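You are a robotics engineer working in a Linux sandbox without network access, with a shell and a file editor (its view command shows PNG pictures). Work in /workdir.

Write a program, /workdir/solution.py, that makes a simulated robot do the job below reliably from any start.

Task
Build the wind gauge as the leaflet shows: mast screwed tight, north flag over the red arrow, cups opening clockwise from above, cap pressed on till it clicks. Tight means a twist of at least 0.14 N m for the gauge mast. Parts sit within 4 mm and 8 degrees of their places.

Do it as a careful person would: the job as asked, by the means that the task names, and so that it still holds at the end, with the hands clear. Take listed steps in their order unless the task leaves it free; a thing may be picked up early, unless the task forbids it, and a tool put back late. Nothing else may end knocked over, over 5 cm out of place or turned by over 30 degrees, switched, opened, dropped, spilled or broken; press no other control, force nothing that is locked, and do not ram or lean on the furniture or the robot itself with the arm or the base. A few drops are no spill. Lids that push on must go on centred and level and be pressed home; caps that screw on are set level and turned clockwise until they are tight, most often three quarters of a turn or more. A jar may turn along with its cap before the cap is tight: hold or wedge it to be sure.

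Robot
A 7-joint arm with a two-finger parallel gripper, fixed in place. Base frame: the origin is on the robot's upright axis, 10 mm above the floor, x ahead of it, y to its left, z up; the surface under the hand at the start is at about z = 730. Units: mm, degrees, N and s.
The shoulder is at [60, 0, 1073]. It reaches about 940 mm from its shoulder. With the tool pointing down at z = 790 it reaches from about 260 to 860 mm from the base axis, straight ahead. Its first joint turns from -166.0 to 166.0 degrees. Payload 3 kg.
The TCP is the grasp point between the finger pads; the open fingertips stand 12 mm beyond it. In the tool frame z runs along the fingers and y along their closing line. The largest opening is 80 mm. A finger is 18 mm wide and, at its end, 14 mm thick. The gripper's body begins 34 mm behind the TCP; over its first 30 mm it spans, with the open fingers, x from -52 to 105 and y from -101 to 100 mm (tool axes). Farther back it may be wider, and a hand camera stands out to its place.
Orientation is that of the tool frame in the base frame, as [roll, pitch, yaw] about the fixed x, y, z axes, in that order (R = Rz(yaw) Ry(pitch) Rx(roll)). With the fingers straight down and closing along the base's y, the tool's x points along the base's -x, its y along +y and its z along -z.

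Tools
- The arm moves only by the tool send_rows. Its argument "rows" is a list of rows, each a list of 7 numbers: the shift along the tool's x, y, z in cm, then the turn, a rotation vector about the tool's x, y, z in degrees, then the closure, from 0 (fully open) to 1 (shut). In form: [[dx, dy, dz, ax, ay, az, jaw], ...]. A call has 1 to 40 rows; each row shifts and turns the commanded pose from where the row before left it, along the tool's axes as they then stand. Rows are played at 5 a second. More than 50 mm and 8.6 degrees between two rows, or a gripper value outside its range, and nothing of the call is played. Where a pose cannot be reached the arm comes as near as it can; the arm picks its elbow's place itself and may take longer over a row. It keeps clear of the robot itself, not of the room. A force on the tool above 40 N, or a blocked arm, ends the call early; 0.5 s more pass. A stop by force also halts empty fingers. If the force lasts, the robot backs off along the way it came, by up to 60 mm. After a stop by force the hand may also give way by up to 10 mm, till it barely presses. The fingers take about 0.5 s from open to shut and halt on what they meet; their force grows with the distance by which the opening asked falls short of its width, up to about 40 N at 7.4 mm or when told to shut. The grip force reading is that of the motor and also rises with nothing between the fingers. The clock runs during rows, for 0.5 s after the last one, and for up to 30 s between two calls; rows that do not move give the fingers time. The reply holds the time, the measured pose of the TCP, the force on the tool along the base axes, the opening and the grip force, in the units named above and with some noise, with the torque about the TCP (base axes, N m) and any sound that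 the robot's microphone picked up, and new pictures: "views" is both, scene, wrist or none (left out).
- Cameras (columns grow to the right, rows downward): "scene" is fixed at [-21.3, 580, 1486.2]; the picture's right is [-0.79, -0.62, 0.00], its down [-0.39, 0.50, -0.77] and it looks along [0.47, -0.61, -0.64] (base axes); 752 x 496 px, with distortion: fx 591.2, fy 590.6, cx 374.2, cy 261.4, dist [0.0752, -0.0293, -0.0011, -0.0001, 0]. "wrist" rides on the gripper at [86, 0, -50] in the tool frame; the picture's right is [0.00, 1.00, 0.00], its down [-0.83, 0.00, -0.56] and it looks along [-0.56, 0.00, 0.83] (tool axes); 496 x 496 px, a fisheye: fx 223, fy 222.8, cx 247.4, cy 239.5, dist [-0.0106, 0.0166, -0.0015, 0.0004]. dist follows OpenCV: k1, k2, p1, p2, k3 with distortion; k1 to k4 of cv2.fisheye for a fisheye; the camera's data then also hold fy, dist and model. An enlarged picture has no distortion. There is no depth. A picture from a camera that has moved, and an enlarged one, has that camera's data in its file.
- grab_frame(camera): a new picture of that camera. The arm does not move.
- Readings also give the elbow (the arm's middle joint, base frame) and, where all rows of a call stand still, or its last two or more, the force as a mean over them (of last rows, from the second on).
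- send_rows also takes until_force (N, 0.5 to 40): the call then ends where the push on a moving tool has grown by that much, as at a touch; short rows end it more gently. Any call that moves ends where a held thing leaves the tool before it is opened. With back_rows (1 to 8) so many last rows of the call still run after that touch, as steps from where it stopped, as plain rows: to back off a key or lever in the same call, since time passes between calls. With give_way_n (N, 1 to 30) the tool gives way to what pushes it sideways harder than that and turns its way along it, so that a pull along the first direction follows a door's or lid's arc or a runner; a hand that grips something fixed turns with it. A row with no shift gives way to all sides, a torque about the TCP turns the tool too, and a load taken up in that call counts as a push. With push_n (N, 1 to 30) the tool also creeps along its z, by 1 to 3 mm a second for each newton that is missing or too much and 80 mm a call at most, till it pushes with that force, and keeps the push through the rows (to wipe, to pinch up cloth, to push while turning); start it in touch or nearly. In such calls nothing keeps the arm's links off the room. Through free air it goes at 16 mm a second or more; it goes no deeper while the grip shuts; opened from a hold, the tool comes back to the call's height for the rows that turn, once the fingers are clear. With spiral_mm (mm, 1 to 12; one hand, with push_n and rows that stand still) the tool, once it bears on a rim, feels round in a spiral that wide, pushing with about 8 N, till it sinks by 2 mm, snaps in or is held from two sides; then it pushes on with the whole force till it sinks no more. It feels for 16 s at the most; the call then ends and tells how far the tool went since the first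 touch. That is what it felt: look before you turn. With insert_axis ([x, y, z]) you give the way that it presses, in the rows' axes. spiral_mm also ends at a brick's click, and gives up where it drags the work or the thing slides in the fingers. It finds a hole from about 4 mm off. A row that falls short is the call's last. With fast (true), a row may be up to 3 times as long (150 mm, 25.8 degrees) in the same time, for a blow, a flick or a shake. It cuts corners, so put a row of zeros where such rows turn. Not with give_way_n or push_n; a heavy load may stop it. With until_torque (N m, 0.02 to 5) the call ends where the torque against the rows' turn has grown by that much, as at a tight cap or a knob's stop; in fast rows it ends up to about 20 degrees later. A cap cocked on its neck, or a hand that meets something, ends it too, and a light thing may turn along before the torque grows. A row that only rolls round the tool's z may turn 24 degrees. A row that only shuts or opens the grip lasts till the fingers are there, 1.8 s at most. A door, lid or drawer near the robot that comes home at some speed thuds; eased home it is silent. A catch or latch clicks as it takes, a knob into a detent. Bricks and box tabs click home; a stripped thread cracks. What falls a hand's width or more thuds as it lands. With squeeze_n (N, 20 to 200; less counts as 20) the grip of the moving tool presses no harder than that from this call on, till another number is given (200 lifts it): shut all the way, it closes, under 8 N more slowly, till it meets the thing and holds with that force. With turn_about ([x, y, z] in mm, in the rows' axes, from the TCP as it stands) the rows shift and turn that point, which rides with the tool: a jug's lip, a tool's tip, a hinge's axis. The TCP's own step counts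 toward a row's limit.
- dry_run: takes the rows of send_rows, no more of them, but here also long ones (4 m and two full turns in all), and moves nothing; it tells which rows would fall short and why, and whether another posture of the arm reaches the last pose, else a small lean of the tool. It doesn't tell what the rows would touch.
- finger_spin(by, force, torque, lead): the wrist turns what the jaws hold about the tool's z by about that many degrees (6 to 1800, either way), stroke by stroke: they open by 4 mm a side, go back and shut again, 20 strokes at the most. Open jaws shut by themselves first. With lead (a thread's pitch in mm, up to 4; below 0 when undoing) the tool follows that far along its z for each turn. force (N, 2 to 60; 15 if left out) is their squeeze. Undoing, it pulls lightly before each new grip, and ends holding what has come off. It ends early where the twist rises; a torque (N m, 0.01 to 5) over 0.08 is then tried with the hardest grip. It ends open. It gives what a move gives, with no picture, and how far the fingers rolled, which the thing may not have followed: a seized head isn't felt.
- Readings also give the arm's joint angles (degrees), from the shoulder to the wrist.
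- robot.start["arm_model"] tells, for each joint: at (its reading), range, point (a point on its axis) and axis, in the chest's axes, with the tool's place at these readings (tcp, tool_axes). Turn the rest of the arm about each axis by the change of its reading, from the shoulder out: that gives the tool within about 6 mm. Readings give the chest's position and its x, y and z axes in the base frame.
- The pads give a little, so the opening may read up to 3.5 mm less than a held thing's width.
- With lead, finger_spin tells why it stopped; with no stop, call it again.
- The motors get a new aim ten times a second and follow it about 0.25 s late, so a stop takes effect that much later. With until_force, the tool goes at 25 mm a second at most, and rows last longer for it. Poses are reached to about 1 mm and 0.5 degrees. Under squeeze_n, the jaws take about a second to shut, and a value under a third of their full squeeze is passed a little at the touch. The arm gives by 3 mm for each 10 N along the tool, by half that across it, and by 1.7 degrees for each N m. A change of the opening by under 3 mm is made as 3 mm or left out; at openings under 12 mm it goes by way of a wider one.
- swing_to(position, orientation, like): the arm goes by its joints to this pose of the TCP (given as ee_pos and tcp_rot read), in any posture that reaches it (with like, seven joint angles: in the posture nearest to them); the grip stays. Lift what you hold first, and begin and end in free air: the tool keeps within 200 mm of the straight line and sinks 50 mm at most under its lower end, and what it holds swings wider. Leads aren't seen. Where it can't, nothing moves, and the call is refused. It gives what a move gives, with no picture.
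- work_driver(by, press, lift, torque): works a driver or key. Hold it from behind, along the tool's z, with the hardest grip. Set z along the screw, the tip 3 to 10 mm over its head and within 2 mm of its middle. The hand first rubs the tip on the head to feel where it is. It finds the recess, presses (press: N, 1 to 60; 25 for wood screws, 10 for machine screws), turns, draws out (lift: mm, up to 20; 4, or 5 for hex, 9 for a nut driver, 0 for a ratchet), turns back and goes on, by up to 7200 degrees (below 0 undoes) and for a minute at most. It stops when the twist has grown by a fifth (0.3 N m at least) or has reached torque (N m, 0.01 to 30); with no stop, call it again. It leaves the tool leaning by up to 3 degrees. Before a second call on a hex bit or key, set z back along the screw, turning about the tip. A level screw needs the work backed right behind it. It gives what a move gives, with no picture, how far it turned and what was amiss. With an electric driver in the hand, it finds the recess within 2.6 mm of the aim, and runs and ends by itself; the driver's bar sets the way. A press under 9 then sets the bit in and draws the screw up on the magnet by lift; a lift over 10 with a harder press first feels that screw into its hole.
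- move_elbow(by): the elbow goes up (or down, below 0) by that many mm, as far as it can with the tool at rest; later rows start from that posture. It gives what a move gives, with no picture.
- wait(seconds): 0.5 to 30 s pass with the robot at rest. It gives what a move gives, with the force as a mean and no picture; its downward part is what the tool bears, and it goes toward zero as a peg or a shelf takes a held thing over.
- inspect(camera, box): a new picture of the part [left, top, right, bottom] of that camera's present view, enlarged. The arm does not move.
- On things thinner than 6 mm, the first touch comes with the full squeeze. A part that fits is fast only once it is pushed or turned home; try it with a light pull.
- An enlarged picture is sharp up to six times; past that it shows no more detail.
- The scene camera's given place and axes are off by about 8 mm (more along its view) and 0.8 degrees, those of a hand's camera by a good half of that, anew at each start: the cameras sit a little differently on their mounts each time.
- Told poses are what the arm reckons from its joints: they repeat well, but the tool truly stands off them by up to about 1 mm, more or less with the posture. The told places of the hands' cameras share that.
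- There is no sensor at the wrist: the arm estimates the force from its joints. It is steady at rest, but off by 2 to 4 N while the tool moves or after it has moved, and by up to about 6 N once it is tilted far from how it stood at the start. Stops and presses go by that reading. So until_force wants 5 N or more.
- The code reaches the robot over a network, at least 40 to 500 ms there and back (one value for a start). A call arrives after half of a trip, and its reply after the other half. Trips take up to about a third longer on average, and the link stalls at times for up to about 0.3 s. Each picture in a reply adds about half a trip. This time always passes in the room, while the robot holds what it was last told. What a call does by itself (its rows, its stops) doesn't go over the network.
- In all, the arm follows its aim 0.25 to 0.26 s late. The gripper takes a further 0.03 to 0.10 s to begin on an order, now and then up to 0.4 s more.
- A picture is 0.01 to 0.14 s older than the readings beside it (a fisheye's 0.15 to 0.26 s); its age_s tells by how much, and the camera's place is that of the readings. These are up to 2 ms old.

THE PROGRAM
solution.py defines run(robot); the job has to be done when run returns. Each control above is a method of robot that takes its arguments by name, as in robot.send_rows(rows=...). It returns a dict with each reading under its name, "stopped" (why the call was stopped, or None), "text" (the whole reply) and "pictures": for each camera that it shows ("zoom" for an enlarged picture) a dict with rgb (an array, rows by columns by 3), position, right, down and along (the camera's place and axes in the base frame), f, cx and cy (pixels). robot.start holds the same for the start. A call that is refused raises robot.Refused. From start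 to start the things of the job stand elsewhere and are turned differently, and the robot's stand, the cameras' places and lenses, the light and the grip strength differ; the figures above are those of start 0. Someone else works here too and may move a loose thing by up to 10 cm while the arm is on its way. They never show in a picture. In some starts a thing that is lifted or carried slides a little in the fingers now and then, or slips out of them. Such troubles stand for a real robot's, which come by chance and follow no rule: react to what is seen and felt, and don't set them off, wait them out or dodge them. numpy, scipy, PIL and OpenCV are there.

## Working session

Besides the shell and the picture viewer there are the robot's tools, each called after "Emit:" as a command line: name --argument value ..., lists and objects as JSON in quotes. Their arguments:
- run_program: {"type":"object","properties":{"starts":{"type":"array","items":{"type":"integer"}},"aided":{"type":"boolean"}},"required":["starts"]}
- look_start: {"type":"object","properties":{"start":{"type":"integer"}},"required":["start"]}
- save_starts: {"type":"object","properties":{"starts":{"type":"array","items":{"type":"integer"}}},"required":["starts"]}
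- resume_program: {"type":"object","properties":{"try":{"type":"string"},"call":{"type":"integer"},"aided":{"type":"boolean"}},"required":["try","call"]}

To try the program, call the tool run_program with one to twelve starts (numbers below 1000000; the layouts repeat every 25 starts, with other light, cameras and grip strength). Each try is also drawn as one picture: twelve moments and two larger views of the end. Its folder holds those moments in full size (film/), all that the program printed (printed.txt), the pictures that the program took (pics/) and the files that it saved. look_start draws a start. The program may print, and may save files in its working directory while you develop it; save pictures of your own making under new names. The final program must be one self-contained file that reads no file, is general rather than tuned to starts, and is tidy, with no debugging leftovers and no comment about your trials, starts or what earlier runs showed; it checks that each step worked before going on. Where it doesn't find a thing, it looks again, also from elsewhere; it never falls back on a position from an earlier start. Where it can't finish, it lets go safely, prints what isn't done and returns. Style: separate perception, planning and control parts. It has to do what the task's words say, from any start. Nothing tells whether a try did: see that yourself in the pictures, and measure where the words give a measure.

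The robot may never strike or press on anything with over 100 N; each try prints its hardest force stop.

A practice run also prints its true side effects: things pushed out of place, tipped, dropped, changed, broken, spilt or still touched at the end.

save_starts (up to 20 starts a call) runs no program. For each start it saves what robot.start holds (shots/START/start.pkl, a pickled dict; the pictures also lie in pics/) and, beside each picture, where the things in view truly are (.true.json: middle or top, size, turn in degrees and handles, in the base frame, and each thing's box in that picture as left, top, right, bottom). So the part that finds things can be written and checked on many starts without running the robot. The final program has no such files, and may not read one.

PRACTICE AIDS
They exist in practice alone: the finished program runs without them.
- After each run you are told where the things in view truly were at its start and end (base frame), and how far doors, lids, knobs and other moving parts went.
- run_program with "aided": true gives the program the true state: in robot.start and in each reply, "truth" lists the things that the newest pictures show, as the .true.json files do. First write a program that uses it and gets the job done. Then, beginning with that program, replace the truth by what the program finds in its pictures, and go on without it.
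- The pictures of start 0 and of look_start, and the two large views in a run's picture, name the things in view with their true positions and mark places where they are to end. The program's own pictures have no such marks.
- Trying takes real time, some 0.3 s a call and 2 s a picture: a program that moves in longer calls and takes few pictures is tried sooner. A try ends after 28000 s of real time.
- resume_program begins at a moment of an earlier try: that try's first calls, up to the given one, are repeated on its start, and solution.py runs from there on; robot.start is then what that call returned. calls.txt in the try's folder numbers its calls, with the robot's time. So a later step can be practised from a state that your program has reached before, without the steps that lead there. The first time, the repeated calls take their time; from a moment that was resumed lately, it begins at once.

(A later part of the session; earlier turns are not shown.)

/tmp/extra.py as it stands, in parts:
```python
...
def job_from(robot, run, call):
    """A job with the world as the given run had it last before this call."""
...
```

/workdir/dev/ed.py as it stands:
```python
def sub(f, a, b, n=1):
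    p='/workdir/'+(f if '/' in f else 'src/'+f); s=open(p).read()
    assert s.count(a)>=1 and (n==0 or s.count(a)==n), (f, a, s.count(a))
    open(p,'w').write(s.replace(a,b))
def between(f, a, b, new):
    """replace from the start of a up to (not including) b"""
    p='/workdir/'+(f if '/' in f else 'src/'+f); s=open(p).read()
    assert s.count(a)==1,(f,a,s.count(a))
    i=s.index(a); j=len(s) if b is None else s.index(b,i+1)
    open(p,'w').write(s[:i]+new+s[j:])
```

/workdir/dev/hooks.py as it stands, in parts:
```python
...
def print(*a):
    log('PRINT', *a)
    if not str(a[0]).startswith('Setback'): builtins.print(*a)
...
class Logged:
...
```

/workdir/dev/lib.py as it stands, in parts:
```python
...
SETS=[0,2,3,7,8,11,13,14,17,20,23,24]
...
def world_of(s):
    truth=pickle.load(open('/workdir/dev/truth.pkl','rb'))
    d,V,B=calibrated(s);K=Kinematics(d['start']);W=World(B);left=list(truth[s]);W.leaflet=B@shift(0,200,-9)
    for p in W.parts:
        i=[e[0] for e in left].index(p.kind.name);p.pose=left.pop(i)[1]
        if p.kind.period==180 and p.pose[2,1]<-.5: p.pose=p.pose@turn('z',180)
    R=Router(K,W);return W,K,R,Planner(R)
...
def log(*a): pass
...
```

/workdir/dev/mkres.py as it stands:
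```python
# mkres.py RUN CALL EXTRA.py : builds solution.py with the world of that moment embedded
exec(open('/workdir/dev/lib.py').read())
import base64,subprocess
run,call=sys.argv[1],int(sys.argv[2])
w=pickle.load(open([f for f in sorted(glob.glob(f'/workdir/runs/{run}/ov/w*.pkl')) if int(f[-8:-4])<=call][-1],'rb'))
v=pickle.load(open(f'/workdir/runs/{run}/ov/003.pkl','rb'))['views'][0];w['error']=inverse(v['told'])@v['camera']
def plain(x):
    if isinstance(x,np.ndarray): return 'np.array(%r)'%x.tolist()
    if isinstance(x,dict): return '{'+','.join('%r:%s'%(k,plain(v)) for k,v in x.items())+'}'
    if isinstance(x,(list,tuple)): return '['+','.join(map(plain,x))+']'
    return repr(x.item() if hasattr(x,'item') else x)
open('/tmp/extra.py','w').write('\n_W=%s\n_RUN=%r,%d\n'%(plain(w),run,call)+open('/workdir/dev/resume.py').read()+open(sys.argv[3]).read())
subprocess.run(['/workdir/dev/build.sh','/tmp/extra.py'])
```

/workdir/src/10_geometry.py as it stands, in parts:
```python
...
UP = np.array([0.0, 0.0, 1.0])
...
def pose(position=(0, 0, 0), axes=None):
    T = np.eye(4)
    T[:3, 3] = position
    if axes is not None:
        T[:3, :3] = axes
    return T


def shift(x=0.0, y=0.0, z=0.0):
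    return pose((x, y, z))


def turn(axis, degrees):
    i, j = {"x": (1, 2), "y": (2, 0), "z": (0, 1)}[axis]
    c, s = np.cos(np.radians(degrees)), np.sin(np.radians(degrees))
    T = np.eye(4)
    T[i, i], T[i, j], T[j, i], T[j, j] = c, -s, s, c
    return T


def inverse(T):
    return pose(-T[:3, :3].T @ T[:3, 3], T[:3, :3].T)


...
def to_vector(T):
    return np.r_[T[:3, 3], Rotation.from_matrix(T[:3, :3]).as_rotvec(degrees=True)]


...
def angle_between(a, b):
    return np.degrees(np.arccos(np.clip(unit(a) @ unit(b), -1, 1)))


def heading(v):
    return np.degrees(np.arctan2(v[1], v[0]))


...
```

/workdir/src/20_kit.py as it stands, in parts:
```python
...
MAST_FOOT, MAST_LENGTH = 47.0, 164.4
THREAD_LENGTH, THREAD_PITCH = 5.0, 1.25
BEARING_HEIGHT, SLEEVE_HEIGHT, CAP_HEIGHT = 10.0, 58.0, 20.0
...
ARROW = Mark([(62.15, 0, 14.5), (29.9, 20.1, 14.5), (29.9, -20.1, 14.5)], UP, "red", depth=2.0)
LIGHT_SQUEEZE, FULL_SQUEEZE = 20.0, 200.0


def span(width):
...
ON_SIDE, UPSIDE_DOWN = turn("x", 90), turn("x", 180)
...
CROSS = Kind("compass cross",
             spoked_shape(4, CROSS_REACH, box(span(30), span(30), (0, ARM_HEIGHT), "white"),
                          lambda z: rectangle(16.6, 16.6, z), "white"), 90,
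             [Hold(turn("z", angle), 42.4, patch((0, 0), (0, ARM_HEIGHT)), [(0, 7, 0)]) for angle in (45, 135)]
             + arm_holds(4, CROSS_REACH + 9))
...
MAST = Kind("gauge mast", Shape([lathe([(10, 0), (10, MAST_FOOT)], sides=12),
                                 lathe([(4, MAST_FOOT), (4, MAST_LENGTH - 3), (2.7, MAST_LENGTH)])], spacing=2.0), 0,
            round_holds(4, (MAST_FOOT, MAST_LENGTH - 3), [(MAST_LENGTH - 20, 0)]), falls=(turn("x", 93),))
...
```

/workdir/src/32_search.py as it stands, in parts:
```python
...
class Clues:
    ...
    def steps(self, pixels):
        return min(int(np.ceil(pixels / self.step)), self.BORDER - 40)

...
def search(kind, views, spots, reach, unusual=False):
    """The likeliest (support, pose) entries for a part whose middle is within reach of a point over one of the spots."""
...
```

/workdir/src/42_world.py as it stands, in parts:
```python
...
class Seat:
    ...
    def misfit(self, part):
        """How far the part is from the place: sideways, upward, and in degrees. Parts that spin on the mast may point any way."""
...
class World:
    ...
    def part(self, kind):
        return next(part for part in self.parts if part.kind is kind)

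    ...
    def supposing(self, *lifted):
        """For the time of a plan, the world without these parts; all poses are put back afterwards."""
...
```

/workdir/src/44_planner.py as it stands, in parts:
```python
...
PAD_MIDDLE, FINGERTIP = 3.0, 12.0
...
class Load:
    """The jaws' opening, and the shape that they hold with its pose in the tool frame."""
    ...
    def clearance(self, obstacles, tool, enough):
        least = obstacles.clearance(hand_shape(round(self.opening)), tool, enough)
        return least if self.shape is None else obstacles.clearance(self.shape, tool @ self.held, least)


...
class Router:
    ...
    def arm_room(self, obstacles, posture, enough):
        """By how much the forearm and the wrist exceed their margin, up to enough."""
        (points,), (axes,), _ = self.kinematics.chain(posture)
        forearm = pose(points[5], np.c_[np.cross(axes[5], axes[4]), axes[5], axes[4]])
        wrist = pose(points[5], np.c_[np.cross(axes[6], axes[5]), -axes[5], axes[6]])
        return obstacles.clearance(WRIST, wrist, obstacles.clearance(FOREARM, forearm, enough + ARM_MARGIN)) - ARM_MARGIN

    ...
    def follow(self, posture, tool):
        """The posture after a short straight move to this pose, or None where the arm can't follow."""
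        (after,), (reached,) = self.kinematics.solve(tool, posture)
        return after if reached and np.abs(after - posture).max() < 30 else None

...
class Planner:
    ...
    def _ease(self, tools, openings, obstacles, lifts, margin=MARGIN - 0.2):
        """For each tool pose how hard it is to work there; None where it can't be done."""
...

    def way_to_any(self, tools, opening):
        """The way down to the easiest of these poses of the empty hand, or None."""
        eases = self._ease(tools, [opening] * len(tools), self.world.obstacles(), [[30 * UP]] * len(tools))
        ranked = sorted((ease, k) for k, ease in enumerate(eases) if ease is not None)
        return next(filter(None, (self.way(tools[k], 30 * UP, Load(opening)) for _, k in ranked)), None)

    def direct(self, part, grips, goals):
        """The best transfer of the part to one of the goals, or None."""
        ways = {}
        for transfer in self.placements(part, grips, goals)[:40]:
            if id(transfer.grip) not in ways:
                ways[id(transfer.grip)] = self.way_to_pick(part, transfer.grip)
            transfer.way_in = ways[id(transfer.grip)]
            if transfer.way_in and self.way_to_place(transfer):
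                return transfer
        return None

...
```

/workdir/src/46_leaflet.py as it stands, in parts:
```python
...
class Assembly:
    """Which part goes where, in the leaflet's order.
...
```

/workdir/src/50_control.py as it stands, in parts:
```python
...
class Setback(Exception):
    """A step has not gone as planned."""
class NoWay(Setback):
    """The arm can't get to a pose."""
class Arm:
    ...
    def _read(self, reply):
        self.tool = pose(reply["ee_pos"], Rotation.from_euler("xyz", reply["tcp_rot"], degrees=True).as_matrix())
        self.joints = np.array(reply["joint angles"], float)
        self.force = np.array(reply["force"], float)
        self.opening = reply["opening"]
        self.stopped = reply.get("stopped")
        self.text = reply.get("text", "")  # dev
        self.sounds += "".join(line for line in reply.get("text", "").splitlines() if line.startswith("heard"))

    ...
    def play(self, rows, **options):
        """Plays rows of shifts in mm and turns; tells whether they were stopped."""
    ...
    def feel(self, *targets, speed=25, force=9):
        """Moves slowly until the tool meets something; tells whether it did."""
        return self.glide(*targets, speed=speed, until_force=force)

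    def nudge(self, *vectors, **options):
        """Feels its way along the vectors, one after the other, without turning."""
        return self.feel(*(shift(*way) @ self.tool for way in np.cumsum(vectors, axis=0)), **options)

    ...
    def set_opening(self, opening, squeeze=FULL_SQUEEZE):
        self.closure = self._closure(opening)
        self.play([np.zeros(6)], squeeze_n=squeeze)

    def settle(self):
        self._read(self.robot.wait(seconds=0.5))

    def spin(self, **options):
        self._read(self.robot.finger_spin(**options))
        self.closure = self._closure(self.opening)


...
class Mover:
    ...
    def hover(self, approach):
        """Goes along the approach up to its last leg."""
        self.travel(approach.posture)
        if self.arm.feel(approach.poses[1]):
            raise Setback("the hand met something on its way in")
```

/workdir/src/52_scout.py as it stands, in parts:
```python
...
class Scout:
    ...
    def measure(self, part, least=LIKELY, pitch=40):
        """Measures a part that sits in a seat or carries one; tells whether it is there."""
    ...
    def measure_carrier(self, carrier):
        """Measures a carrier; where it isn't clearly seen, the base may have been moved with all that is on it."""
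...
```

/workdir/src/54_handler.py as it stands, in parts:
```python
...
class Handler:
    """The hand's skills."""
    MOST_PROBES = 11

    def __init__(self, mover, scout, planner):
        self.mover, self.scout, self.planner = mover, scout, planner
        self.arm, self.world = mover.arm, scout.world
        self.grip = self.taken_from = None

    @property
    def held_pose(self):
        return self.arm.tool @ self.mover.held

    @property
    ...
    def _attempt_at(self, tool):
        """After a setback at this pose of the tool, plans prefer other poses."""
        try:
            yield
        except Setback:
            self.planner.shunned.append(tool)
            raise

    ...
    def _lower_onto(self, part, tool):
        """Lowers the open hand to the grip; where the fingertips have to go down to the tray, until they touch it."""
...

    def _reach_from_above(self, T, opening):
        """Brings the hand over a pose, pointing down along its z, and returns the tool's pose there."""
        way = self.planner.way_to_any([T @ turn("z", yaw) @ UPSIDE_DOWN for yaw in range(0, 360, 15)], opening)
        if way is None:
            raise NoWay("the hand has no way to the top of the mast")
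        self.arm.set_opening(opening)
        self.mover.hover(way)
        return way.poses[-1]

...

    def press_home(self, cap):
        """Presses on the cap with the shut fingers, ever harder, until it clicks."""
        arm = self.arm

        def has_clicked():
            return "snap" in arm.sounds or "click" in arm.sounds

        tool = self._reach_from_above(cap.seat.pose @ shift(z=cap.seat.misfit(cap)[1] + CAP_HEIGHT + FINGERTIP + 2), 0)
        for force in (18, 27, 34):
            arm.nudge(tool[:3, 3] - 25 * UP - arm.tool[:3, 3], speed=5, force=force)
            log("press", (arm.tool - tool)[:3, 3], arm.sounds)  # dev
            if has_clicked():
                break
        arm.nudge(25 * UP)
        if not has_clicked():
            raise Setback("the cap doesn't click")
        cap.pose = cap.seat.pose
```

```bash
cd /workdir && sed -n 14,24p runs/022_start5/io.txt | cut -c1-420; cat dev/hooks.py | head -60
```

```text
14 send_rows {'rows': (1, '[0 0 0 0 0 0]'), 'squeeze_n': 30} -> t: 502.0 / ee_pos: [492.6, 389.6, 842.4] / tcp_rot: [180.0, 60.1, 3.7] / force: [1.3, -2.1, -2.2] / mean force: [1.38, -1.83, -2.35] / torque: [-0.02, 0.39, 0.24] / opening: 19.4 / gripper_force: 23.0 / joint angles: [27.6, 59.8, 7.3, 64.8, 21.5, 109.2, -152.4] / elbow: [334.0, 154.9, 1160.9] / joints allow a turn about the tool's z of: [290.0, -90.0] / 
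15 wait {'seconds': 0.5} -> t: 503.4 / ee_pos: [492.6, 389.6, 842.4] / tcp_rot: [180.0, 60.1, 3.7] / force: [1.3, -2.4, -2.4] / mean force: [1.26, -2.32, -2.31] / torque: [-0.02, 0.39, 0.24] / opening: 19.4 / gripper_force: 23.2 / joint angles: [27.6, 59.8, 7.3, 64.8, 21.5, 109.2, -152.4] / elbow: [334.0, 154.9, 1160.9] / chest position: [0.2, 0.1, 1073.1] / chest axes: [[1.0, 0.0, 0.0], [0.0, 1.0, 0.0], [0.0, 0.0, 1
16 send_rows {'rows': (3, '[0 0.2 -0 5.2 -0 3]')} -> t: 504.8 / ee_pos: [492.6, 389.4, 842.4] / tcp_rot: [-179.9, 60.1, -2.3] / force: [0.2, -0.3, -0.4] / torque: [0.14, 0.11, 0.16] / opening: 19.4 / gripper_force: 23.2 / joint angles: [26.1, 56.9, 7.4, 70.4, 25.1, 104.7, -150.1] / elbow: [332.9, 146.1, 1177.1] / joints allow a turn about the tool's z of: [280.0, -90.0] / chest position: [0.2, 0.1, 1073.1] / chest ax
17 send_rows {'rows': (3, '[0 0.2 -0 5.2 0 3]')} -> t: 506.2 / ee_pos: [492.6, 389.1, 842.5] / tcp_rot: [-179.9, 60.2, -8.7] / force: [1.7, 0.2, 0.4] / torque: [0.16, 0.13, 0.12] / opening: 19.4 / gripper_force: 23.0 / joint angles: [24.6, 54.0, 7.4, 76.1, 29.0, 100.0, -148.0] / elbow: [332.0, 136.1, 1191.9] / joints allow a turn about the tool's z of: [280.0, -100.0] / chest position: [0.2, 0.1, 1073.1] / chest axes
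18 send_rows {'rows': (3, '[0 0.2 -0 5.2 0 3]')} -> t: 507.6 / ee_pos: [492.5, 388.9, 842.5] / tcp_rot: [179.8, 60.2, -14.9] / force: [-0.1, 0.2, -1.2] / torque: [0.33, 0.01, 0.08] / opening: 19.4 / gripper_force: 23.1 / joint angles: [23.5, 51.4, 7.4, 81.2, 32.6, 95.6, -146.3] / elbow: [329.0, 128.2, 1205.9] / joints allow a turn about the tool's z of: [280.0, -100.0] / chest position: [0.2, 0.1, 1073.1] / chest axe
19 send_rows {'rows': (3, '[0 0.2 -0 5.2 -0 3]')} -> t: 509.1 / ee_pos: [492.5, 388.7, 842.4] / tcp_rot: [179.9, 60.3, -20.7] / force: [-2.4, -0.2, 0.6] / torque: [0.05, 0.02, 0.07] / opening: 19.4 / gripper_force: 23.5 / joint angles: [22.4, 48.9, 7.5, 86.2, 36.4, 91.2, -145.0] / elbow: [325.8, 120.9, 1219.1] / joints allow a turn about the tool's z of: [270.0, -110.0] / chest position: [0.1, 0.1, 1073.1] / chest ax
20 send_rows {'rows': (3, '[0 0.2 -0 5.2 -0 3]')} -> t: 510.5 / ee_pos: [492.4, 388.6, 842.4] / tcp_rot: [179.7, 60.3, -26.8] / force: [-1.8, -0.4, -1.4] / torque: [0.33, 0.18, 0.06] / opening: 19.4 / gripper_force: 22.7 / joint angles: [21.5, 46.4, 7.6, 91.0, 40.2, 86.8, -143.9] / elbow: [322.0, 114.9, 1232.2] / joints allow a turn about the tool's z of: [270.0, -110.0] / chest position: [0.1, 0.1, 1073.1] / chest a
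21 send_rows {'rows': (3, '[0 0.2 -0 5.2 -0 3]')} -> t: 512.0 / ee_pos: [492.4, 388.4, 842.4] / tcp_rot: [179.8, 60.2, -32.9] / force: [0.2, 3.8, -0.6] / torque: [0.17, 0.09, 0.18] / opening: 19.4 / gripper_force: 23.0 / joint angles: [20.6, 43.8, 7.8, 96.1, 44.4, 82.0, -143.2] / elbow: [315.9, 108.1, 1245.0] / joints allow a turn about the tool's z of: [270.0, -70.0] / chest position: [0.2, 0.2, 1073.1] / chest axes
22 send_rows {'rows': (1, '[0 0 0 0 0 0]'), 'squeeze_n': 200.0} -> t: 513.2 / ee_pos: [492.9, 387.8, 842.1] / tcp_rot: [179.8, 60.1, -32.9] / force: [0.8, -0.7, -0.2] / mean force: [0.23, 0.58, -0.49] / torque: [-0.11, 0.1, 0.21] / opening: 30.4 / gripper_force: 0.0 / joint angles: [20.6, 43.8, 7.8, 96.0, 44.4, 82.0, -143.2] / elbow: [316.1, 108.0, 1244.0] / joints allow a turn about the tool's z of: [270.0, -70.0] /
23 grab_frame {'camera': 'scene'} -> taken
24 send_rows {'rows': (10, '[-0.2 -1.5 -0.2 -31.4 -0 -18.2]'), 'until_force': 9} -> t: 516.5 / ee_pos: [493.3, 389.7, 842.2] / tcp_rot: [180.0, 59.8, 3.6] / force: [0.5, -1.1, -1.2] / torque: [0.0, 0.13, 0.1] / opening: 30.4 / gripper_force: 0.1 / joint angles: [27.1, 59.7, 8.1, 65.0, 20.8, 108.8, -152.1] / elbow: [334.0, 153.0, 1161.9] / joints allow a turn about the tool's z of: [290.0, -90.0] / chest position: [0.


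import os, pickle, time, builtins
np.set_printoptions(suppress=True, precision=2, linewidth=200)
_T0 = time.time(); _N = [0, 0]
def _fmt(a):
    if isinstance(a, np.ndarray) and a.shape == (4, 4): a = to_vector(a).round()
    if isinstance(a, np.ndarray): return '[' + ' '.join('%g' % round(float(x), 1) for x in a.ravel()) + ']'
    return '%.2f' % a if isinstance(a, float) else str(a)
def log(*a):
    open('log.txt', 'a').write('%d %d ' % (_N[1], time.time() - _T0) + ' '.join(map(_fmt, a)).replace('\n', ' / ') + '\n')
def print(*a):
    log('PRINT', *a)
    if not str(a[0]).startswith('Setback'): builtins.print(*a)
def _draw(view, items, text):
    im = view.rgb.copy()
    for shape, T in items:
        i = visible_edges(shape, T, view)
        for p in view.project(apply(T, shape.edge[i])): cv2.circle(im, tuple((p * 8).round().astype(int).tolist()), 6, (0, 255, 255), -1, cv2.LINE_AA, 3)
    cv2.putText(im, text, (3, 22), 0, .7, (0, 0, 0), 4); cv2.putText(im, text, (3, 22), 0, .7, (255, 255, 0), 2)
    return im
def _shape_id(shape):
    for k in KINDS + [BASE, LEAFLET, HOLDER]:
        if k.shape is shape: return k.name
    for j, (s, _) in enumerate(FITTINGS):
        if s is shape: return j
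    return ('hand', round(shape.solids[0].corners[:, 1].min() * 2))
def _save(name, views, items, extra):
    os.makedirs('ov', exist_ok=True); _N[0] += 1
    log('#%d' % _N[0], name, *extra)
    views = [v for v in views if v]
    for j, v in enumerate(views):
        cv2.imwrite('ov/%03d_%d.jpg' % (_N[0], j), _draw(v, items, '%d %s' % (_N[0], name))[..., ::-1])
    pickle.dump(dict(name=name, items=[(_shape_id(s), T) for s, T in items], views=[dict(call=_CALL[id(v.rgb)], f=v.f, centre=v.centre, told=v.told, camera=v.camera, blockers=[(_shape_id(s), T) for s, T in v.blockers]) for v in views]), open('ov/%03d.pkl' % _N[0], 'wb'))
def show(name, views, shape, T, *extra):
    _save(name, views, [] if T is None else [(shape, T)], extra)
def show_all(name, views, world):
    _save(name, views, [(p.kind.shape, p.pose) for p in world.parts if p.pose is not None], ())
def dump(world, planner):
    os.makedirs('ov', exist_ok=True)
    pickle.dump(dict(tray=world.tray, base=world.base.pose, leaflet=world.leaflet, parts=[(p.pose, p.mounted) for p in world.parts], kin=planner.kinematics.__dict__, shunned=planner.shunned), open('ov/w%04d.pkl' % _N[1], 'wb'))
def describe(t):
    if t is None: return None
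    part = t.part; a = part.pose @ t.grip.tool; b = t.goal.pose @ t.grip.tool
    return '%s -> %s %s c%.1f %+d>%+d' % (part.kind.name, t.goal.seat.carrier.kind.name if t.goal.seat else 'park', 'R' if t.grip.hold.is_rough else 'h%d' % [h is t.grip.hold for h in part.kind.holds].index(True), t.cost, angle_between(a[:3, 2], -UP) * np.sign(a[2, 0]), angle_between(b[:3, 2], -UP) * np.sign(b[2, 0])) + ' tcp' + _fmt(t.grip.tool[:3, 3])
_CALL = {}
class Logged:
    def __init__(s, robot): s._r = robot; s.start = robot.start; s.Refused = robot.Refused
    def __getattr__(s, name):
        def call(**k):
            try: r = getattr(s._r, name)(**k)
            except s._r.Refused as e:
                log('REFUSED', name, e, np.array(k.get('like', []))); raise
            _N[1] += 1
            if 'zoom' in r.get('pictures', {}): _CALL[id(r['pictures']['zoom']['rgb'])] = _N[1]
            kk = {a: (len(b), _fmt(np.sum(b, 0)[:6] * [10, 10, 10, 1, 1, 1])) if a == 'rows' else _fmt(np.array(b)) if isinstance(b, list) else b for a, b in k.items()}
            open('io.txt', 'a').write('%d %s %s -> %s\n' % (_N[1], name, kk, r['text'].replace('\n', ' / ')))
            if 'sound' in r['text'].lower() or 'heard' in r['text'].lower(): log('SOUND', [l for l in r['text'].split('\n') if 'sound' in l.lower() or 'heard' in l.lower()])
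            return r
        return call
```

```bash
cd /workdir && python3 - <<'EOF'
import re,numpy as np
for run in ('022_start5',):
    cur=[]
    for l in open(f'runs/{run}/io.txt'):
        m=re.search(r'torque: \[([^\]]*)\]',l)
        if "'rows': (3," in l and m and 'until_force' not in l:
            cur.append(float(m.group(1).split(',')[2]))
            if len(cur)==6: print(cur, round(np.mean(cur),3)); cur=[]
EOF
grep -h "spin" runs/019_start*/log.txt | cut -c1-150 | awk '{$1="";$2="";print}' | sed 's/\[.*//' | head -0
for r in 4 5 6 9 10 12 15 16 18 19 22; do echo "== $r: $(grep -m1 -o 'gripper_force: [2-4][0-9]\.[0-9]' runs/019_start$r/io.txt)"; grep " spin " runs/019_start$r/log.txt | head -12 | sed -E 's/^[0-9]+ [0-9]+ spin //; s/strokes: /s/; s/stopped:? ?//; s/the twist reached the torque asked/STOP/' | cut -c1-60 | tr '\n' '|' | sed -E 's/ +/ /g'; echo; done
```

```text
[0.16, 0.12, 0.08, 0.07, 0.06, 0.18] 0.112
[-0.03, 0.12, 0.01, -0.05, 0.02, 0.0] 0.012
[0.03, 0.03, 0.15, 0.2, 0.25, 0.11] 0.128
[0.17, 0.15, 0.18, 0.11, 0.31, 0.02] 0.157
[0.05, 0.27, 0.18, 0.08, 0.17, 0.27] 0.17
[0.08, 0.22, 0.11, 0.09, 0.4, 0.32] 0.203
== 4: gripper_force: 22.1
0.17 : 540.0 / s4 [-0.7 -2.3 -1.4]|0.17 : 540.0 / s4 [-0.6 -2.7 -3.7]|0.17 : 540.0 / s4 [-4.6 -1.8 -5.9]|0.16 : 240.0 / s3 [-0.3 -0.7 -6.4]|0.16 : 240.0 / s3 [-6.5 -5 -5]|0.15 : 120.0 / s4 [-3.9 -1.2 -5.8]|0.15 : 120.0 / s3 [-4.3 1.1 -5.1]|0.14 : 120.0 / s3 [-4.3 1 -5.5]|0.14 : 120.0 / s4 [-6.2 1.8 -5.3]|0.14 : 120.0 / s4 [-6.9 2.4 -5.3]|0.17 : 540.0 / s8 [-4.4 -4 0]|0.17 : 282.0 / s6 / the twist at the wrist rose to the torqu|
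== 5: gripper_force: 23.8
0.17 : 540.0 / s4 [-0.9 0.3 -2.4]|0.17 : 540.0 / s4 [-0.7 -0 -4.1]|0.17 : 540.0 / s4 [5.7 -0.1 -5.6]|0.16 : 240.0 / s3 [-1 -1.2 -4.2]|0.16 : 240.0 / s3 [1.1 1.6 -3.6]|0.15 : 120.0 / s2 [-0.1 -1.7 -3.2]|0.15 : 120.0 / s2 [0.2 -1.9 -4]|0.14 : 120.0 / s2 [0.1 -2.3 -4.2]|0.14 : 120.0 / s2 [-0.7 -1.5 -5.1]|0.14 : 120.0 / s2 [0.4 -1.9 -5.5]|0.17 : 540.0 / s4 [-6.2 3.6 0.5]|0.17 : 540.0 / s4 [-0.4 2.7 1.6]|
== 6: gripper_force: 26.6
0.17 : 540.0 / s4 [-0.2 -0.2 -1.3]|0.17 : 540.0 / s4 [-0.1 0 -2.1]|0.17 : 540.0 / s4 [-4.5 -3.6 -3.8]|0.16 : 240.0 / s4 [-3.7 -0.6 -4.1]|0.16 : 240.0 / s6 [-7.2 -3.7 -5.6]|0.15 : 120.0 / s3 [0.1 -4.8 -7]|0.15 : 91.0 / s3 / the twist at the wrist rose to the torque|0.14 : 70.0 / s3 / the twist at the wrist rose to the torque|
== 9: gripper_force: 24.4
0.17 : 540.0 / s4 [0.3 0.3 -2.3]|0.17 : 540.0 / s4 [0.7 -0.1 -4.5]|0.17 : 540.0 / s4 [-1.2 7.3 -5.7]|0.16 : 240.0 / s4 [0.9 -1.5 -6.6]|0.16 : 240.0 / s4 [3.8 -1.1 -7.1]|0.15 : 120.0 / s3 [1 -1.8 -7.3]|0.15 : 120.0 / s4 [1.3 -0.9 -8.6]|0.14 : 120.0 / s2 [0.5 -1 -8.5]|0.14 : 120.0 / s2 [0.6 -0.9 -8.8]|0.14 : 120.0 / s4 [1.1 -0.7 -9.1]|0.17 : 540.0 / s4 [0.7 -0.2 -1.2]|0.17 : 540.0 / s4 [0.7 -1.5 -1.3]|
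== 10: gripper_force: 32.9
0.17 : 540.0 / s4 [0.1 -2.4 -1]|0.17 : 540.0 / s4 [-0.2 -2.3 -3.9]|0.17 : 364.0 / s5 / the twist at the wrist rose to the torqu|0.16 : 17.0 / s2 / the twist at the wrist rose to the torque|
== 12: gripper_force: 22.4
0.17 : 540.0 / s5 [-0.6 -0.2 -2]|0.17 : 540.0 / s5 [-1 -0.7 -4.3]|0.17 : 540.0 / s5 [-1.1 -1.7 -5.7]|0.16 : 240.0 / s3 [-2.4 0.4 -5.7]|0.16 : 240.0 / s2 [1.3 -5.6 -6.1]|0.15 : 120.0 / s2 [-1.1 -6.5 -6.7]|0.15 : 120.0 / s2 [0.5 -5.2 -7.3]|0.14 : 120.0 / s2 [0.4 -6.5 -9.1]|0.14 : 120.0 / s2 [0.3 -4.7 -8.4]|0.14 : 120.0 / s2 [-0.3 -4 -9.7]|0.17 : 540.0 / s7 [-0.5 -0.9 0.6]|0.17 : 540.0 / s4 [-2.8 1.6 1.2]|
== 15: gripper_force: 26.9
0.17 : 540.0 / s5 [-0.1 0.7 -1.6]|0.17 : 540.0 / s5 [-0.3 0.6 -3.7]|0.17 : 527.0 / s6 / the twist at the wrist rose to the torqu|0.16 : 90.0 / s2 [-2.2 -3.7 -4]|0.16 : 90.0 / s2 [0.2 1.3 -4.3]|0.15 : 90.0 / s3 [-0.7 2 -4.2]|0.15 : 90.0 / s4 [-0.7 -0.3 -5]|0.14 : 90.0 / s4 [-2.7 0.4 -5.5]|0.14 : 90.0 / s3 [-0.9 -1.8 -6]|0.14 : 54.0 / s4 / the twist at the wrist rose to the torque|
== 16: gripper_force: 34.2
0.17 : 540.0 / s5 [-1.1 0 -2.2]|0.17 : 540.0 / s5 [-0.5 0.5 -3.8]|0.17 : 540.0 / s8 [0.1 2.1 -4.4]|0.16 : 2.0 / s2 / the twist at the wrist rose to the torque |0.16 : 1.0 / s2 / the twist at the wrist rose to the torque |
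== 18: gripper_force: 20.0
0.17 : 540.0 / s4 [-0.1 1.1 -1.2]|0.17 : 540.0 / s4 [-0.1 1.2 -4]|0.17 : 355.0 / s4 / the twist at the wrist rose to the torqu|0.16 : 17.0 / s2 / the twist at the wrist rose to the torque|
== 19: gripper_force: 40.1
0.17 : 540.0 / s4 [-0.6 0.6 -1.8]|0.17 : 540.0 / s5 [-0.7 1.7 -4]|0.17 : 350.0 / s5 / the twist at the wrist rose to the torqu|0.16 : 1.0 / s2 / the twist at the wrist rose to the torque |
== 22: gripper_force: 29.6
0.17 : 540.0 / s4 [-0.9 0.8 -2.7]|0.17 : 540.0 / s5 [-0.2 0.2 -4.8]|0.17 : 540.0 / s6 [4.2 -0.9 -7.2]|0.16 : 228.0 / s5 / the twist at the wrist rose to the torqu|0.16 : 90.0 / s2 [1.2 1.9 -7.5]|0.15 : 90.0 / s3 [0 -1.2 -7.3]|0.15 : 2.0 / s2 / the twist at the wrist rose to the torque |
```

```bash
cd /workdir && cat > /tmp/e2.py <<'EOF'
exec(open('/workdir/dev/ed.py').read())
between('54_handler.py','    def _reach_from_above(self, T, opening):','    def press_home(self, cap):','''    def _reach_for(self, ways, opening):
        """Brings the empty hand along the first of the ways up to its last leg, and returns the pose at its end."""
        for way in itertools.islice(ways, 5):
            with contextlib.suppress(NoWay):
                self.arm.set_opening(opening)
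                self.mover.hover(way)
                return way.poses[-1]
        raise NoWay("the hand has no way to the mast")

    def screw_tight(self, mast):
        """Spins the mast down its thread by the rod, then tightens it by the foot, where the pads have more leverage."""
        self._spin_down(mast)
        mast.pose = mast.seat.pose
        self.scout.measure_carrier(mast.seat.carrier)
        self._tighten(mast)

    def _spin_down(self, mast):
        arm = self.arm
        tool = self._reach_for(self.planner.ways_from_above(mast.seat.pose @ shift(z=MAST_LENGTH - 12), 20), 20)
        with self._attempt_at(tool):
            self._lower_onto(mast, tool)
        for _ in range(4):
            arm.spin(by=420, force=60, lead=THREAD_PITCH, torque=self.SNUG)
            log("spin", arm.text.split("fingers rolled")[1], (arm.tool - tool)[:3, 3], angle_between(arm.tool[:3, 2], -UP))  # dev
            if "torque asked" in (arm.stopped or ""):
                break
            drift = inverse(tool) @ arm.tool
            arm.feel(tool @ shift(z=drift[2, 3]) @ turn("z", heading(drift[:3, 0])))
        arm.nudge(35 * UP)

    def _tighten(self, mast):
        """Turns the foot clockwise, stroke by stroke, until the pads have twice been felt to slip on it."""
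        arm, foot = self.arm, mast.seat.pose @ shift(z=MAST_FOOT - 12)
        tool = self._reach_for(self.planner.ways_from_aside(foot, 30, self.STROKE), 30)
        with self._attempt_at(tool):
            self._lower_onto(mast, tool)
            idle, slips = self._stroke(foot), 0
            for _ in range(8):
                arm.feel(tool)
                arm.set_opening(0, TIGHTENING_SQUEEZE)
                arm.settle()
                twist = self._stroke(foot) - idle if arm.opening > 16 else 0.0
                log("stroke", twist, idle, arm.opening, arm.force)  # dev
                arm.set_opening(30)
                slips += twist > self.SNUG
                if slips == 2:
                    return
            raise Setback("the mast doesn't get tight")

    def _stroke(self, T):
        """Turns the hand clockwise about the pose's z; returns the mean of the many torques read on the way."""
        arm, torques = self.arm, []
        step = to_vector(inverse(arm.tool) @ T @ turn("z", -2) @ inverse(T) @ arm.tool)
        for _ in range(self.STROKE // 2):
            if arm.play([step], until_force=15):
                arm.set_opening(30)
                raise Setback("the hand met something as it turned the mast")
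            torques.append(arm.torque[2])
        log("torques", np.array(torques) * 100)  # dev
        return np.mean(torques)

''')
sub('54_handler.py','''        tool = self._reach_from_above(cap.seat.pose @ shift(z=cap.seat.misfit(cap)[1] + CAP_HEIGHT + FINGERTIP + 2), 0)
''','''        top = cap.seat.pose @ shift(z=cap.seat.misfit(cap)[1] + CAP_HEIGHT)
        tool = self._reach_for(self.planner.ways_from_above(top @ shift(z=FINGERTIP + 2), 0), 0)
''')
sub('54_handler.py','''    MOST_PROBES = 11
''','''    MOST_PROBES = 11
    # The twist in N m at which the mast has reached the end of its thread, and the degrees of a stroke on its foot.
    SNUG, STROKE = 0.09, 36
''')
sub('20_kit.py','LIGHT_SQUEEZE, FULL_SQUEEZE = 20.0, 200.0','''LIGHT_SQUEEZE, FULL_SQUEEZE = 20.0, 200.0
# With this squeeze the pads slip on the mast's foot at 0.18 to 0.25 N m: tight, yet safe for the thread.
TIGHTENING_SQUEEZE = 30.0''')
sub('50_control.py','''        self.force = np.array(reply["force"], float)
''','''        self.force, self.torque = np.array(reply["force"], float), np.array(reply["torque"], float)
''')
between('44_planner.py','    def way_to_any(self, tools, opening):','    def direct(self','''    def _ways_down(self, tools, opening):
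        """The ways down to these poses of the empty hand, the easiest first."""
        eases = self._ease(tools, [opening] * len(tools), self.world.obstacles(), [[30 * UP]] * len(tools))
        ranked = sorted((ease, k) for k, ease in enumerate(eases) if ease is not None)
        return filter(None, (self.way(tools[k], 30 * UP, Load(opening)) for _, k in ranked))

    def ways_from_above(self, T, opening):
        """Ways for the empty hand to a pose's origin, pointing down its z."""
        return self._ways_down([T @ turn("z", yaw) @ UPSIDE_DOWN for yaw in range(0, 360, 15)], opening)

    def ways_from_aside(self, T, opening, sweep):
        """Ways for the pads to either side of a pose's origin, from which the hand can sweep clockwise about its z."""
        obstacles = self.world.obstacles()

        def can_sweep(way):
            posture = way.posture
            path = [shift(*(way.poses[0] - way.poses[-1])[:3, 3] * share) @ way.poses[-1] for share in np.linspace(1, 0, 8)]
            arc = [T @ turn("z", -angle) @ inverse(T) @ way.poses[-1] for angle in range(0, sweep + 6, 5)]
            for tool in path + arc:
                posture = self.router.follow(posture, tool)
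                if posture is None or self.router.arm_room(obstacles, posture, 0.0) < -2:
                    return False
            return all(Load(opening).clearance(obstacles, tool, 3.0) > 2 for tool in arc)

        tools = [T @ turn("z", yaw) @ UPSIDE_DOWN @ turn("y", lean) @ shift(z=-PAD_MIDDLE)
                 for yaw in range(0, 360, 15) for lean in (-60, -50, -40, 40, 50, 60)]
        return filter(can_sweep, self._ways_down(tools, opening))

''')
EOF
python3 /tmp/e2.py && cat > dev/x_foot3.py <<'EOF'


def run(robot):
    robot = Logged(robot)
    job = job_from(robot, *_RUN); arm = job.mover.arm; W = job.world
    mast = W.part(MAST); mast.seat = job.assembly.steps[mast][0]; mast.pose = mast.seat.pose
    def yaw():
        r = robot.grab_frame(camera='scene')
        return [(t['name'][-5:], t['yaw']) for t in r['truth'] if t['name'] in ('gauge mast', 'compass cross')]
    arm.nudge(35 * UP)
    job.handler._spin_down(mast); log(yaw())
    job.scout.measure_carrier(W.base)
    job.handler._tighten(mast); log(yaw())
    job.handler._tighten(mast); log(yaw())
    job.scout.measure(mast)
EOF
python3 dev/mkres.py 019_start5 197 dev/x_foot3.py
```

```text
(no output)
```

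Emit:
resume_program --try "019_start5" --call 197 --aided true

```text
start 5: the program crashed; ended at 521 s after 20 calls; force stops 0; side effects: none; picture: runs/023_start5/film.png
truly, at the start (base frame, mm): compass cross middle [179.0, 659.0, 749.0], turned 158.0 degrees; north flag middle [778.0, 72.0, 748.0], turned 87.0 degrees; east flag middle [414.0, 286.0, 748.0], turned 119.0 degrees; south flag middle [671.0, 120.0, 748.0], turned -23.0 degrees; west flag middle [767.0, 241.0, 748.0], turned -7.0 degrees; brass bearing middle [242.0, 392.0, 747.0], turned -45.0 degrees; vane boom middle [73.0, 526.0, 751.0], turned -58.0 degrees; spacer sleeve middle [362.0, 340.0, 771.0], turned 154.0 degrees; three-armed rotor middle [385.0, 533.0, 751.0], turned -42.0 degrees; vane tail middle [569.0, 126.0, 774.0], turned -42.0 degrees; vane pointer middle [653.0, 51.0, 771.0], turned -42.0 degrees; wind cup middle [671.0, 366.0, 762.0], turned 58.0 degrees; wind cup middle [707.0, -16.0, 753.0], turned 160.0 degrees; wind cup middle [842.0, 195.0, 756.0], turned 12.0 degrees; gauge mast middle [466.0, 210.0, 825.0], turned -42.0 degrees; mast cap middle [341.0, 302.0, 752.0], turned 22.0 degrees
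truly, at the end (base frame, mm): compass cross middle [491.0, 389.0, 799.0], turned -131.0 degrees; north flag middle [778.0, 72.0, 748.0], turned 87.0 degrees; east flag middle [196.0, 478.0, 748.0], turned 0.0 degrees; south flag middle [671.0, 120.0, 748.0], turned -23.0 degrees; west flag middle [767.0, 241.0, 748.0], turned -7.0 degrees; brass bearing middle [242.0, 392.0, 747.0], turned -45.0 degrees; vane boom middle [73.0, 526.0, 751.0], turned -58.0 degrees; spacer sleeve middle [362.0, 340.0, 771.0], turned 154.0 degrees; three-armed rotor middle [385.0, 533.0, 751.0], turned -42.0 degrees; vane tail middle [569.0, 126.0, 774.0], turned -42.0 degrees; vane pointer middle [653.0, 51.0, 771.0], turned -42.0 degrees; wind cup middle [670.0, 366.0, 761.0], turned 58.0 degrees; wind cup middle [707.0, -16.0, 753.0], turned 160.0 degrees; wind cup middle [842.0, 195.0, 756.0], turned 12.0 degrees; gauge mast middle [491.0, 389.0, 889.0], turned -45.0 degrees; mast cap middle [341.0, 302.0, 752.0], turned 22.0 degrees
Traceback (most recent call last):
  File "solution.py", line 2850, in run
    job.handler._tighten(mast); log(yaw())
    ~~~~~~~~~~~~~~~~~~~~^^^^^^
  File "solution.py", line 2573, in _tighten
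    tool = self._reach_for(self.planner.ways_from_aside(foot, 30, self.STROKE), 30)
  File "solution.py", line 2547, in _reach_for
    raise NoWay("the hand has no way to the mast")
<run_path>.NoWay: the hand has no way to the mast
```

```bash
cd /workdir && cat runs/023_start5/log.txt | cut -c1-200; cat runs/023_start5/printed.txt | tail
```

```text
10 77 spin : 332.0 / strokes: 4 / stopped: the twist at the wrist rose to the torque asked for [-0.6 0.2 -2] 0.20
12 80 [('cross', -131.0), (' mast', -45.0)]
20 90 #1 measure base 0.80 [0.1 0.2 0.2 -0 -0 0]
  File "solution.py", line 2850, in run
    job.handler._tighten(mast); log(yaw())
    ~~~~~~~~~~~~~~~~~~~~^^^^^^
  File "solution.py", line 2573, in _tighten
    tool = self._reach_for(self.planner.ways_from_aside(foot, 30, self.STROKE), 30)
  File "solution.py", line 2547, in _reach_for
    raise NoWay("the hand has no way to the mast")
<run_path>.NoWay: the hand has no way to the mast
```

```bash
cd /workdir && cat dev/lib.py | head -70; sed -n 1,30p dev/plantest.py
```

```text
import os;os.environ["OPENBLAS_NUM_THREADS"]="1"
import sys,glob,pickle,time,json,os
for f in sorted(glob.glob('/workdir/src/*.py')): exec(compile(open(f).read(),f,'exec'))
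np.set_printoptions(suppress=True,precision=2,linewidth=160)
def data(s):
    return pickle.load(open(sorted(glob.glob(f'/workdir/runs/*_start{s}/data.pkl'))[-1],'rb'))
SETS=[0,2,3,7,8,11,13,14,17,20,23,24]
def things(s):
    seen={}
    for c in ['scene','wrist']:
        for t in json.load(open(f'/workdir/shots/{s%25}/pics/000_{c}.true.json'))['things']:
            seen[(t['name'],tuple(t['centre']))]=t
    return [seen[k] for k in sorted(seen)]
def draw(view,items,scale=1,text=None):
    im=cv2.resize(view.rgb,None,fx=scale,fy=scale,interpolation=cv2.INTER_CUBIC).copy()
    for shape,T in items:
        i=visible_edges(shape,T,view)
        for p in (view.project(apply(T,shape.edge[i]))+.5)*scale-.5: cv2.circle(im,tuple((p*8).round().astype(int).tolist()),5,(0,255,255),-1,cv2.LINE_AA,3)
    if text: cv2.putText(im,text,(3,22),0,.75,(0,0,0),4);cv2.putText(im,text,(3,22),0,.75,(255,255,0),2)
    return im
def mont(ims,cols,S,out='/workdir/pics/a.png'):
    H=int(S*max(i.shape[0]/max(i.shape[:2]) for i in ims))+1
    W=np.zeros((H*((len(ims)+cols-1)//cols),S*cols,3),'u1')
    for i,im in enumerate(ims):
        f=S/max(im.shape[:2]);im=cv2.resize(im,None,fx=f,fy=f,interpolation=cv2.INTER_AREA)[:H,:S]
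        W[i//cols*H:i//cols*H+im.shape[0],i%cols*S:i%cols*S+im.shape[1]]=im
    cv2.imwrite(out,W[...,::-1])
def calibrated(s):
    d=data(s);f=f'/tmp/cal{s}.pkl'
    if not os.path.exists(f):
        vs=[View(d[k],camera_pose(d[k])) for k in d if k.startswith('cal')]
        E,B=calibrate(vs,d['B']@from_vector([3,-2,2,0,0,1]));pickle.dump((E,B),open(f,'wb'))
        print(s,to_vector(E),to_vector(inverse(d['B'])@B),np.array([edge_support(BASE.shape,B,[v]) for v in vs]))
    E,B=pickle.load(open(f,'rb'))
    return d,{k:View(z,camera_pose(z)@E) for k,z in d.items() if isinstance(z,dict) and 'rgb' in z},B
cv2.setNumThreads(1)
def kind_of(n): return [k for k in KINDS if k.name==n][0]
def err(kind,T,T0):
    M=shift(*kind.shape.middle) if kind.period==360 else shift(z=kind.shape.middle[2])
    return min((gap(T@S@M,T0@M) for S in kind.twins(2)),key=lambda g:g[1])
def scene_view(c):
    u,v=np.meshgrid(np.arange(752.),np.arange(496.));f=c['f']
    px=lens_pixels(c,np.c_[(u.ravel()-c['cx']),(v.ravel()-c['cy']),u.ravel()*0+f]).reshape(496,752,2)
    return View(dict(c,rgb=sample(c['rgb'],px)),camera_pose(c))
def start(s): return pickle.load(open(f'/workdir/shots/{s%25}/start.pkl','rb'))
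def true_base(s):
    m=[t for t in things(s) if t['name']=='gauge mast'][0]
    return shift(*m['centre'][:2],m['foot_top_z'][0])@turn('z',m['yaw'])@shift(-100,150)
def world_of(s):
    truth=pickle.load(open('/workdir/dev/truth.pkl','rb'))
    d,V,B=calibrated(s);K=Kinematics(d['start']);W=World(B);left=list(truth[s]);W.leaflet=B@shift(0,200,-9)
    for p in W.parts:
        i=[e[0] for e in left].index(p.kind.name);p.pose=left.pop(i)[1]
        if p.kind.period==180 and p.pose[2,1]<-.5: p.pose=p.pose@turn('z',180)
    R=Router(K,W);return W,K,R,Planner(R)
def _shape(i):
    if isinstance(i,tuple): return hand_outline(i[1])
    if isinstance(i,int): return FITTINGS[i][0]
    return [k for k in KINDS+[BASE,LEAFLET,HOLDER] if k.name==i][0].shape
def shot(run,n,blockers=True):
    """views and items of overlay n of a run"""
    d=pickle.load(open(f'/workdir/runs/{run}/ov/{n:03d}.pkl','rb'));views=[]
    for v in d['views']:
        T=v['told'];pic=dict(rgb=cv2.imread(_pics(run)[v["call"]])[...,::-1].copy(),f=v['f'],cx=v['centre'][0],cy=v['centre'][1],position=T[:3,3],right=T[:3,0],down=T[:3,1],along=T[:3,2])
        w=View(pic,v['camera']);w.blockers=[(_shape(i),P) for i,P in v['blockers'][:None if blockers else 1]];views.append(w)
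    return views,[(_shape(i),P) for i,P in d['items']]
def world_at(run,n):
    w=pickle.load(open([f for f in sorted(glob.glob(f'/workdir/runs/{run}/ov/w*.pkl')) if int(f[-8:-4])<=max(n,45)][-1],'rb'))
    K=Kinematics.__new__(Kinematics);K.__dict__.update(w['kin']);W=World(w['tray']);W.base.pose=w['base'];W.leaflet=w['leaflet']
    for p,(T,m) in zip(W.parts,w['parts']): p.pose,p.mounted=T,m
exec(open('/workdir/dev/lib.py').read())
from multiprocessing import Pool
def desc(t):
    part=t.part;a=part.pose@t.grip.tool;b=t.goal.pose@t.grip.tool
    return '%s c%.0f %+d>%+d'%('R' if t.grip.hold.is_rough else 'h%d'%[h is t.grip.hold for h in part.kind.holds].index(True),t.cost,angle_between(a[:3,2],-UP)*np.sign(a[2,0]),angle_between(b[:3,2],-UP)*np.sign(b[2,0]))
def nm(p): return p.kind.name.split()[0 if 'flag' in p.kind.name else -1][:3]
def job(s):
    W,K,R,P=world_of(s);A=Assembly(P);out=[];t0=time.time()
    for p in A.hemmed_in():
        t=A.aside(p);out.append('CLEAR '+nm(p)+' '+(desc(t) if t else 'NONE'))
        if t: p.pose=t.goal.pose
    order=[(p,False) for p in A.steps];order.insert(2,(W.part(SOUTH),True))
    for part,temp in order:
        o=nm(part)+':'
        if temp and any(x.holds(part) for x in A.racks): continue
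        for k in range(7):
            seats=A.free_racks(part) if temp else A.seats(part)
            if os.environ.get('STOP')==nm(part) and not temp:
                pickle.dump([(p.pose,p.mounted) for p in W.parts],open('/tmp/stop.pkl','wb'));print(out);return
            t=A.next_transfer(part,seats)
            if t is None: o+=' NONE';break
            final=t.part is part and t.goal.seat in seats
            o+=' '+('' if final else 'stand%s '%('NESW012345678'[(list(A.compass.values())+A.racks).index(t.goal.seat)]) if t.goal.seat else 'park ')+('' if t.part is part else '['+nm(t.part)+'] ')+desc(t)+','
            A.cleared.add((t.part,part));t.part.pose=t.goal.pose;t.part.seat=t.goal.seat
            if not t.goal.seat:
                rest=max(P.tray_rests(t.part.kind),key=lambda r:max((t.goal.pose[:3,:3]@(r@S)[2,:3])[2] for S in t.part.kind.twins(360)))
                up=max((t.goal.pose[:3,:3]@(rest@S)[2,:3] for S in t.part.kind.twins(360)),key=lambda v:v[2])
                t.part.pose=set_down(t.part.kind.shape,from_vector(np.r_[0,0,0,unit(np.cross(up,UP))*angle_between(up,UP)])@pose(axes=t.goal.pose[:3,:3]),np.r_[t.part.middle[:2],W.tray[2,3]])
            if final: break
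        else: o+=' LOOP'
```

```bash
cd /workdir && cat > dev/foottest.py <<'EOF'
exec(open('/workdir/dev/lib.py').read())
for s in [int(a) for a in sys.argv[1:]] or SETS:
    W,K,R,P=world_of(s);A=Assembly(P)
    for k in (CROSS,MAST):
        p=W.part(k);p.seat=A.steps[p][0];p.pose=p.seat.pose
    foot=p.pose@shift(z=MAST_FOOT-12);ob=W.obstacles();t0=time.time()
    if s==0: print([round(Load(30).clearance(ob,foot@turn('z',45)@UPSIDE_DOWN@turn('y',l)@shift(z=-PAD_MIDDLE),9),1) for l in range(-85,86,5)])
    ws=list(itertools.islice(P.ways_from_aside(foot,30,36),6))
    print(s,round(time.time()-t0),[(round(angle_between(w.poses[-1][:3,2],-UP)*np.sign(w.poses[-1][2,0])),round(heading((inverse(W.tray)@w.poses[-1])[:3,2]))) for w in ws])
EOF
python3 dev/foottest.py 0 2 3
```

```text
[np.float64(-18.5), np.float64(-13.8), np.float64(-9.1), np.float64(-4.3), np.float64(0.6), np.float64(5.3), np.float64(3.9), np.float64(-0.8), np.float64(-5.1), np.float64(-9.1), np.float64(-14.1), np.float64(-16.8), np.float64(-17.0), np.float64(-12.2), np.float64(-13.9), np.float64(-19.5), np.float64(-28.0), np.float64(-32.3), np.float64(-28.2), np.float64(-19.4), np.float64(-14.0), np.float64(-9.6), np.float64(-9.9), np.float64(-11.5), np.float64(-13.4), np.float64(-14.0), np.float64(-18.6), np.float64(-22.3), np.float64(-22.2), np.float64(-21.5), np.float64(-14.5), np.float64(-7.4), np.float64(0.4), np.float64(5.3), np.float64(1.9)]
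0 1 []
2 1 []
3 0 []
```

```bash
cd /workdir && cat > /tmp/t.py <<'EOF'
exec(open('/workdir/dev/lib.py').read())
W,K,R,P=world_of(0);A=Assembly(P)
for k in (CROSS,MAST):
    p=W.part(k);p.seat=A.steps[p][0];p.pose=p.seat.pose
with W.supposing(*[q for q in W.parts if q.kind not in (CROSS,MAST)]):
  ob=W.obstacles()
for h in (12,8,5):
  foot=p.pose@shift(z=MAST_FOOT-h)
  for l in (-65,-60,-55,-50,70,75,80):
    print(h,l,[round(Load(30).clearance(ob,foot@turn('z',y)@UPSIDE_DOWN@turn('y',l)@shift(z=-PAD_MIDDLE),9)) for y in range(0,91,10)])
EOF
python3 /tmp/t.py
```

```text
12 -65 [-16, -16, -7, 1, 1, 1, 1, -6, -16, -16]
12 -60 [-16, -16, -6, 2, 5, 5, 3, -5, -16, -16]
12 -55 [-14, -14, -5, 3, 4, 4, 4, -5, -13, -14]
12 -50 [-9, -9, -3, -1, -1, -1, -1, -3, -9, -9]
12 70 [-8, -8, -8, -8, -7, -7, -7, -7, -8, -8]
12 75 [-4, -4, -2, 0, 0, 0, 0, -2, -4, -4]
12 80 [-8, -9, -4, 4, 5, 5, 4, -4, -8, -8]
8 -65 [-19, -17, -6, 2, 4, 4, 2, -6, -17, -19]
8 -60 [-17, -16, -6, 2, 5, 5, 2, -6, -16, -17]
8 -55 [-14, -13, -4, 4, 4, 4, 4, -4, -13, -14]
8 -50 [-6, -6, -2, -1, -1, -1, -1, -2, -6, -6]
8 70 [-8, -8, -8, -8, -7, -7, -7, -7, -8, -8]
8 75 [-1, -1, -1, 0, 0, 0, 0, 0, -1, -1]
8 80 [-5, -5, -4, 4, 5, 5, 5, -4, -5, -5]
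5 -65 [-20, -17, -6, 2, 5, 5, 1, -6, -17, -20]
5 -60 [-17, -16, -6, 3, 5, 5, 2, -6, -16, -17]
5 -55 [-12, -12, -4, 4, 4, 4, 4, -4, -12, -12]
5 -50 [-4, -4, -2, -1, -1, -1, -1, -2, -4, -4]
5 70 [-8, -8, -8, -7, -8, -8, -8, -8, -8, -8]
5 75 [0, 0, 0, 0, 0, 0, 0, 0, 0, 0]
5 80 [-3, -3, -2, 4, 5, 5, 5, -2, -3, -3]
```

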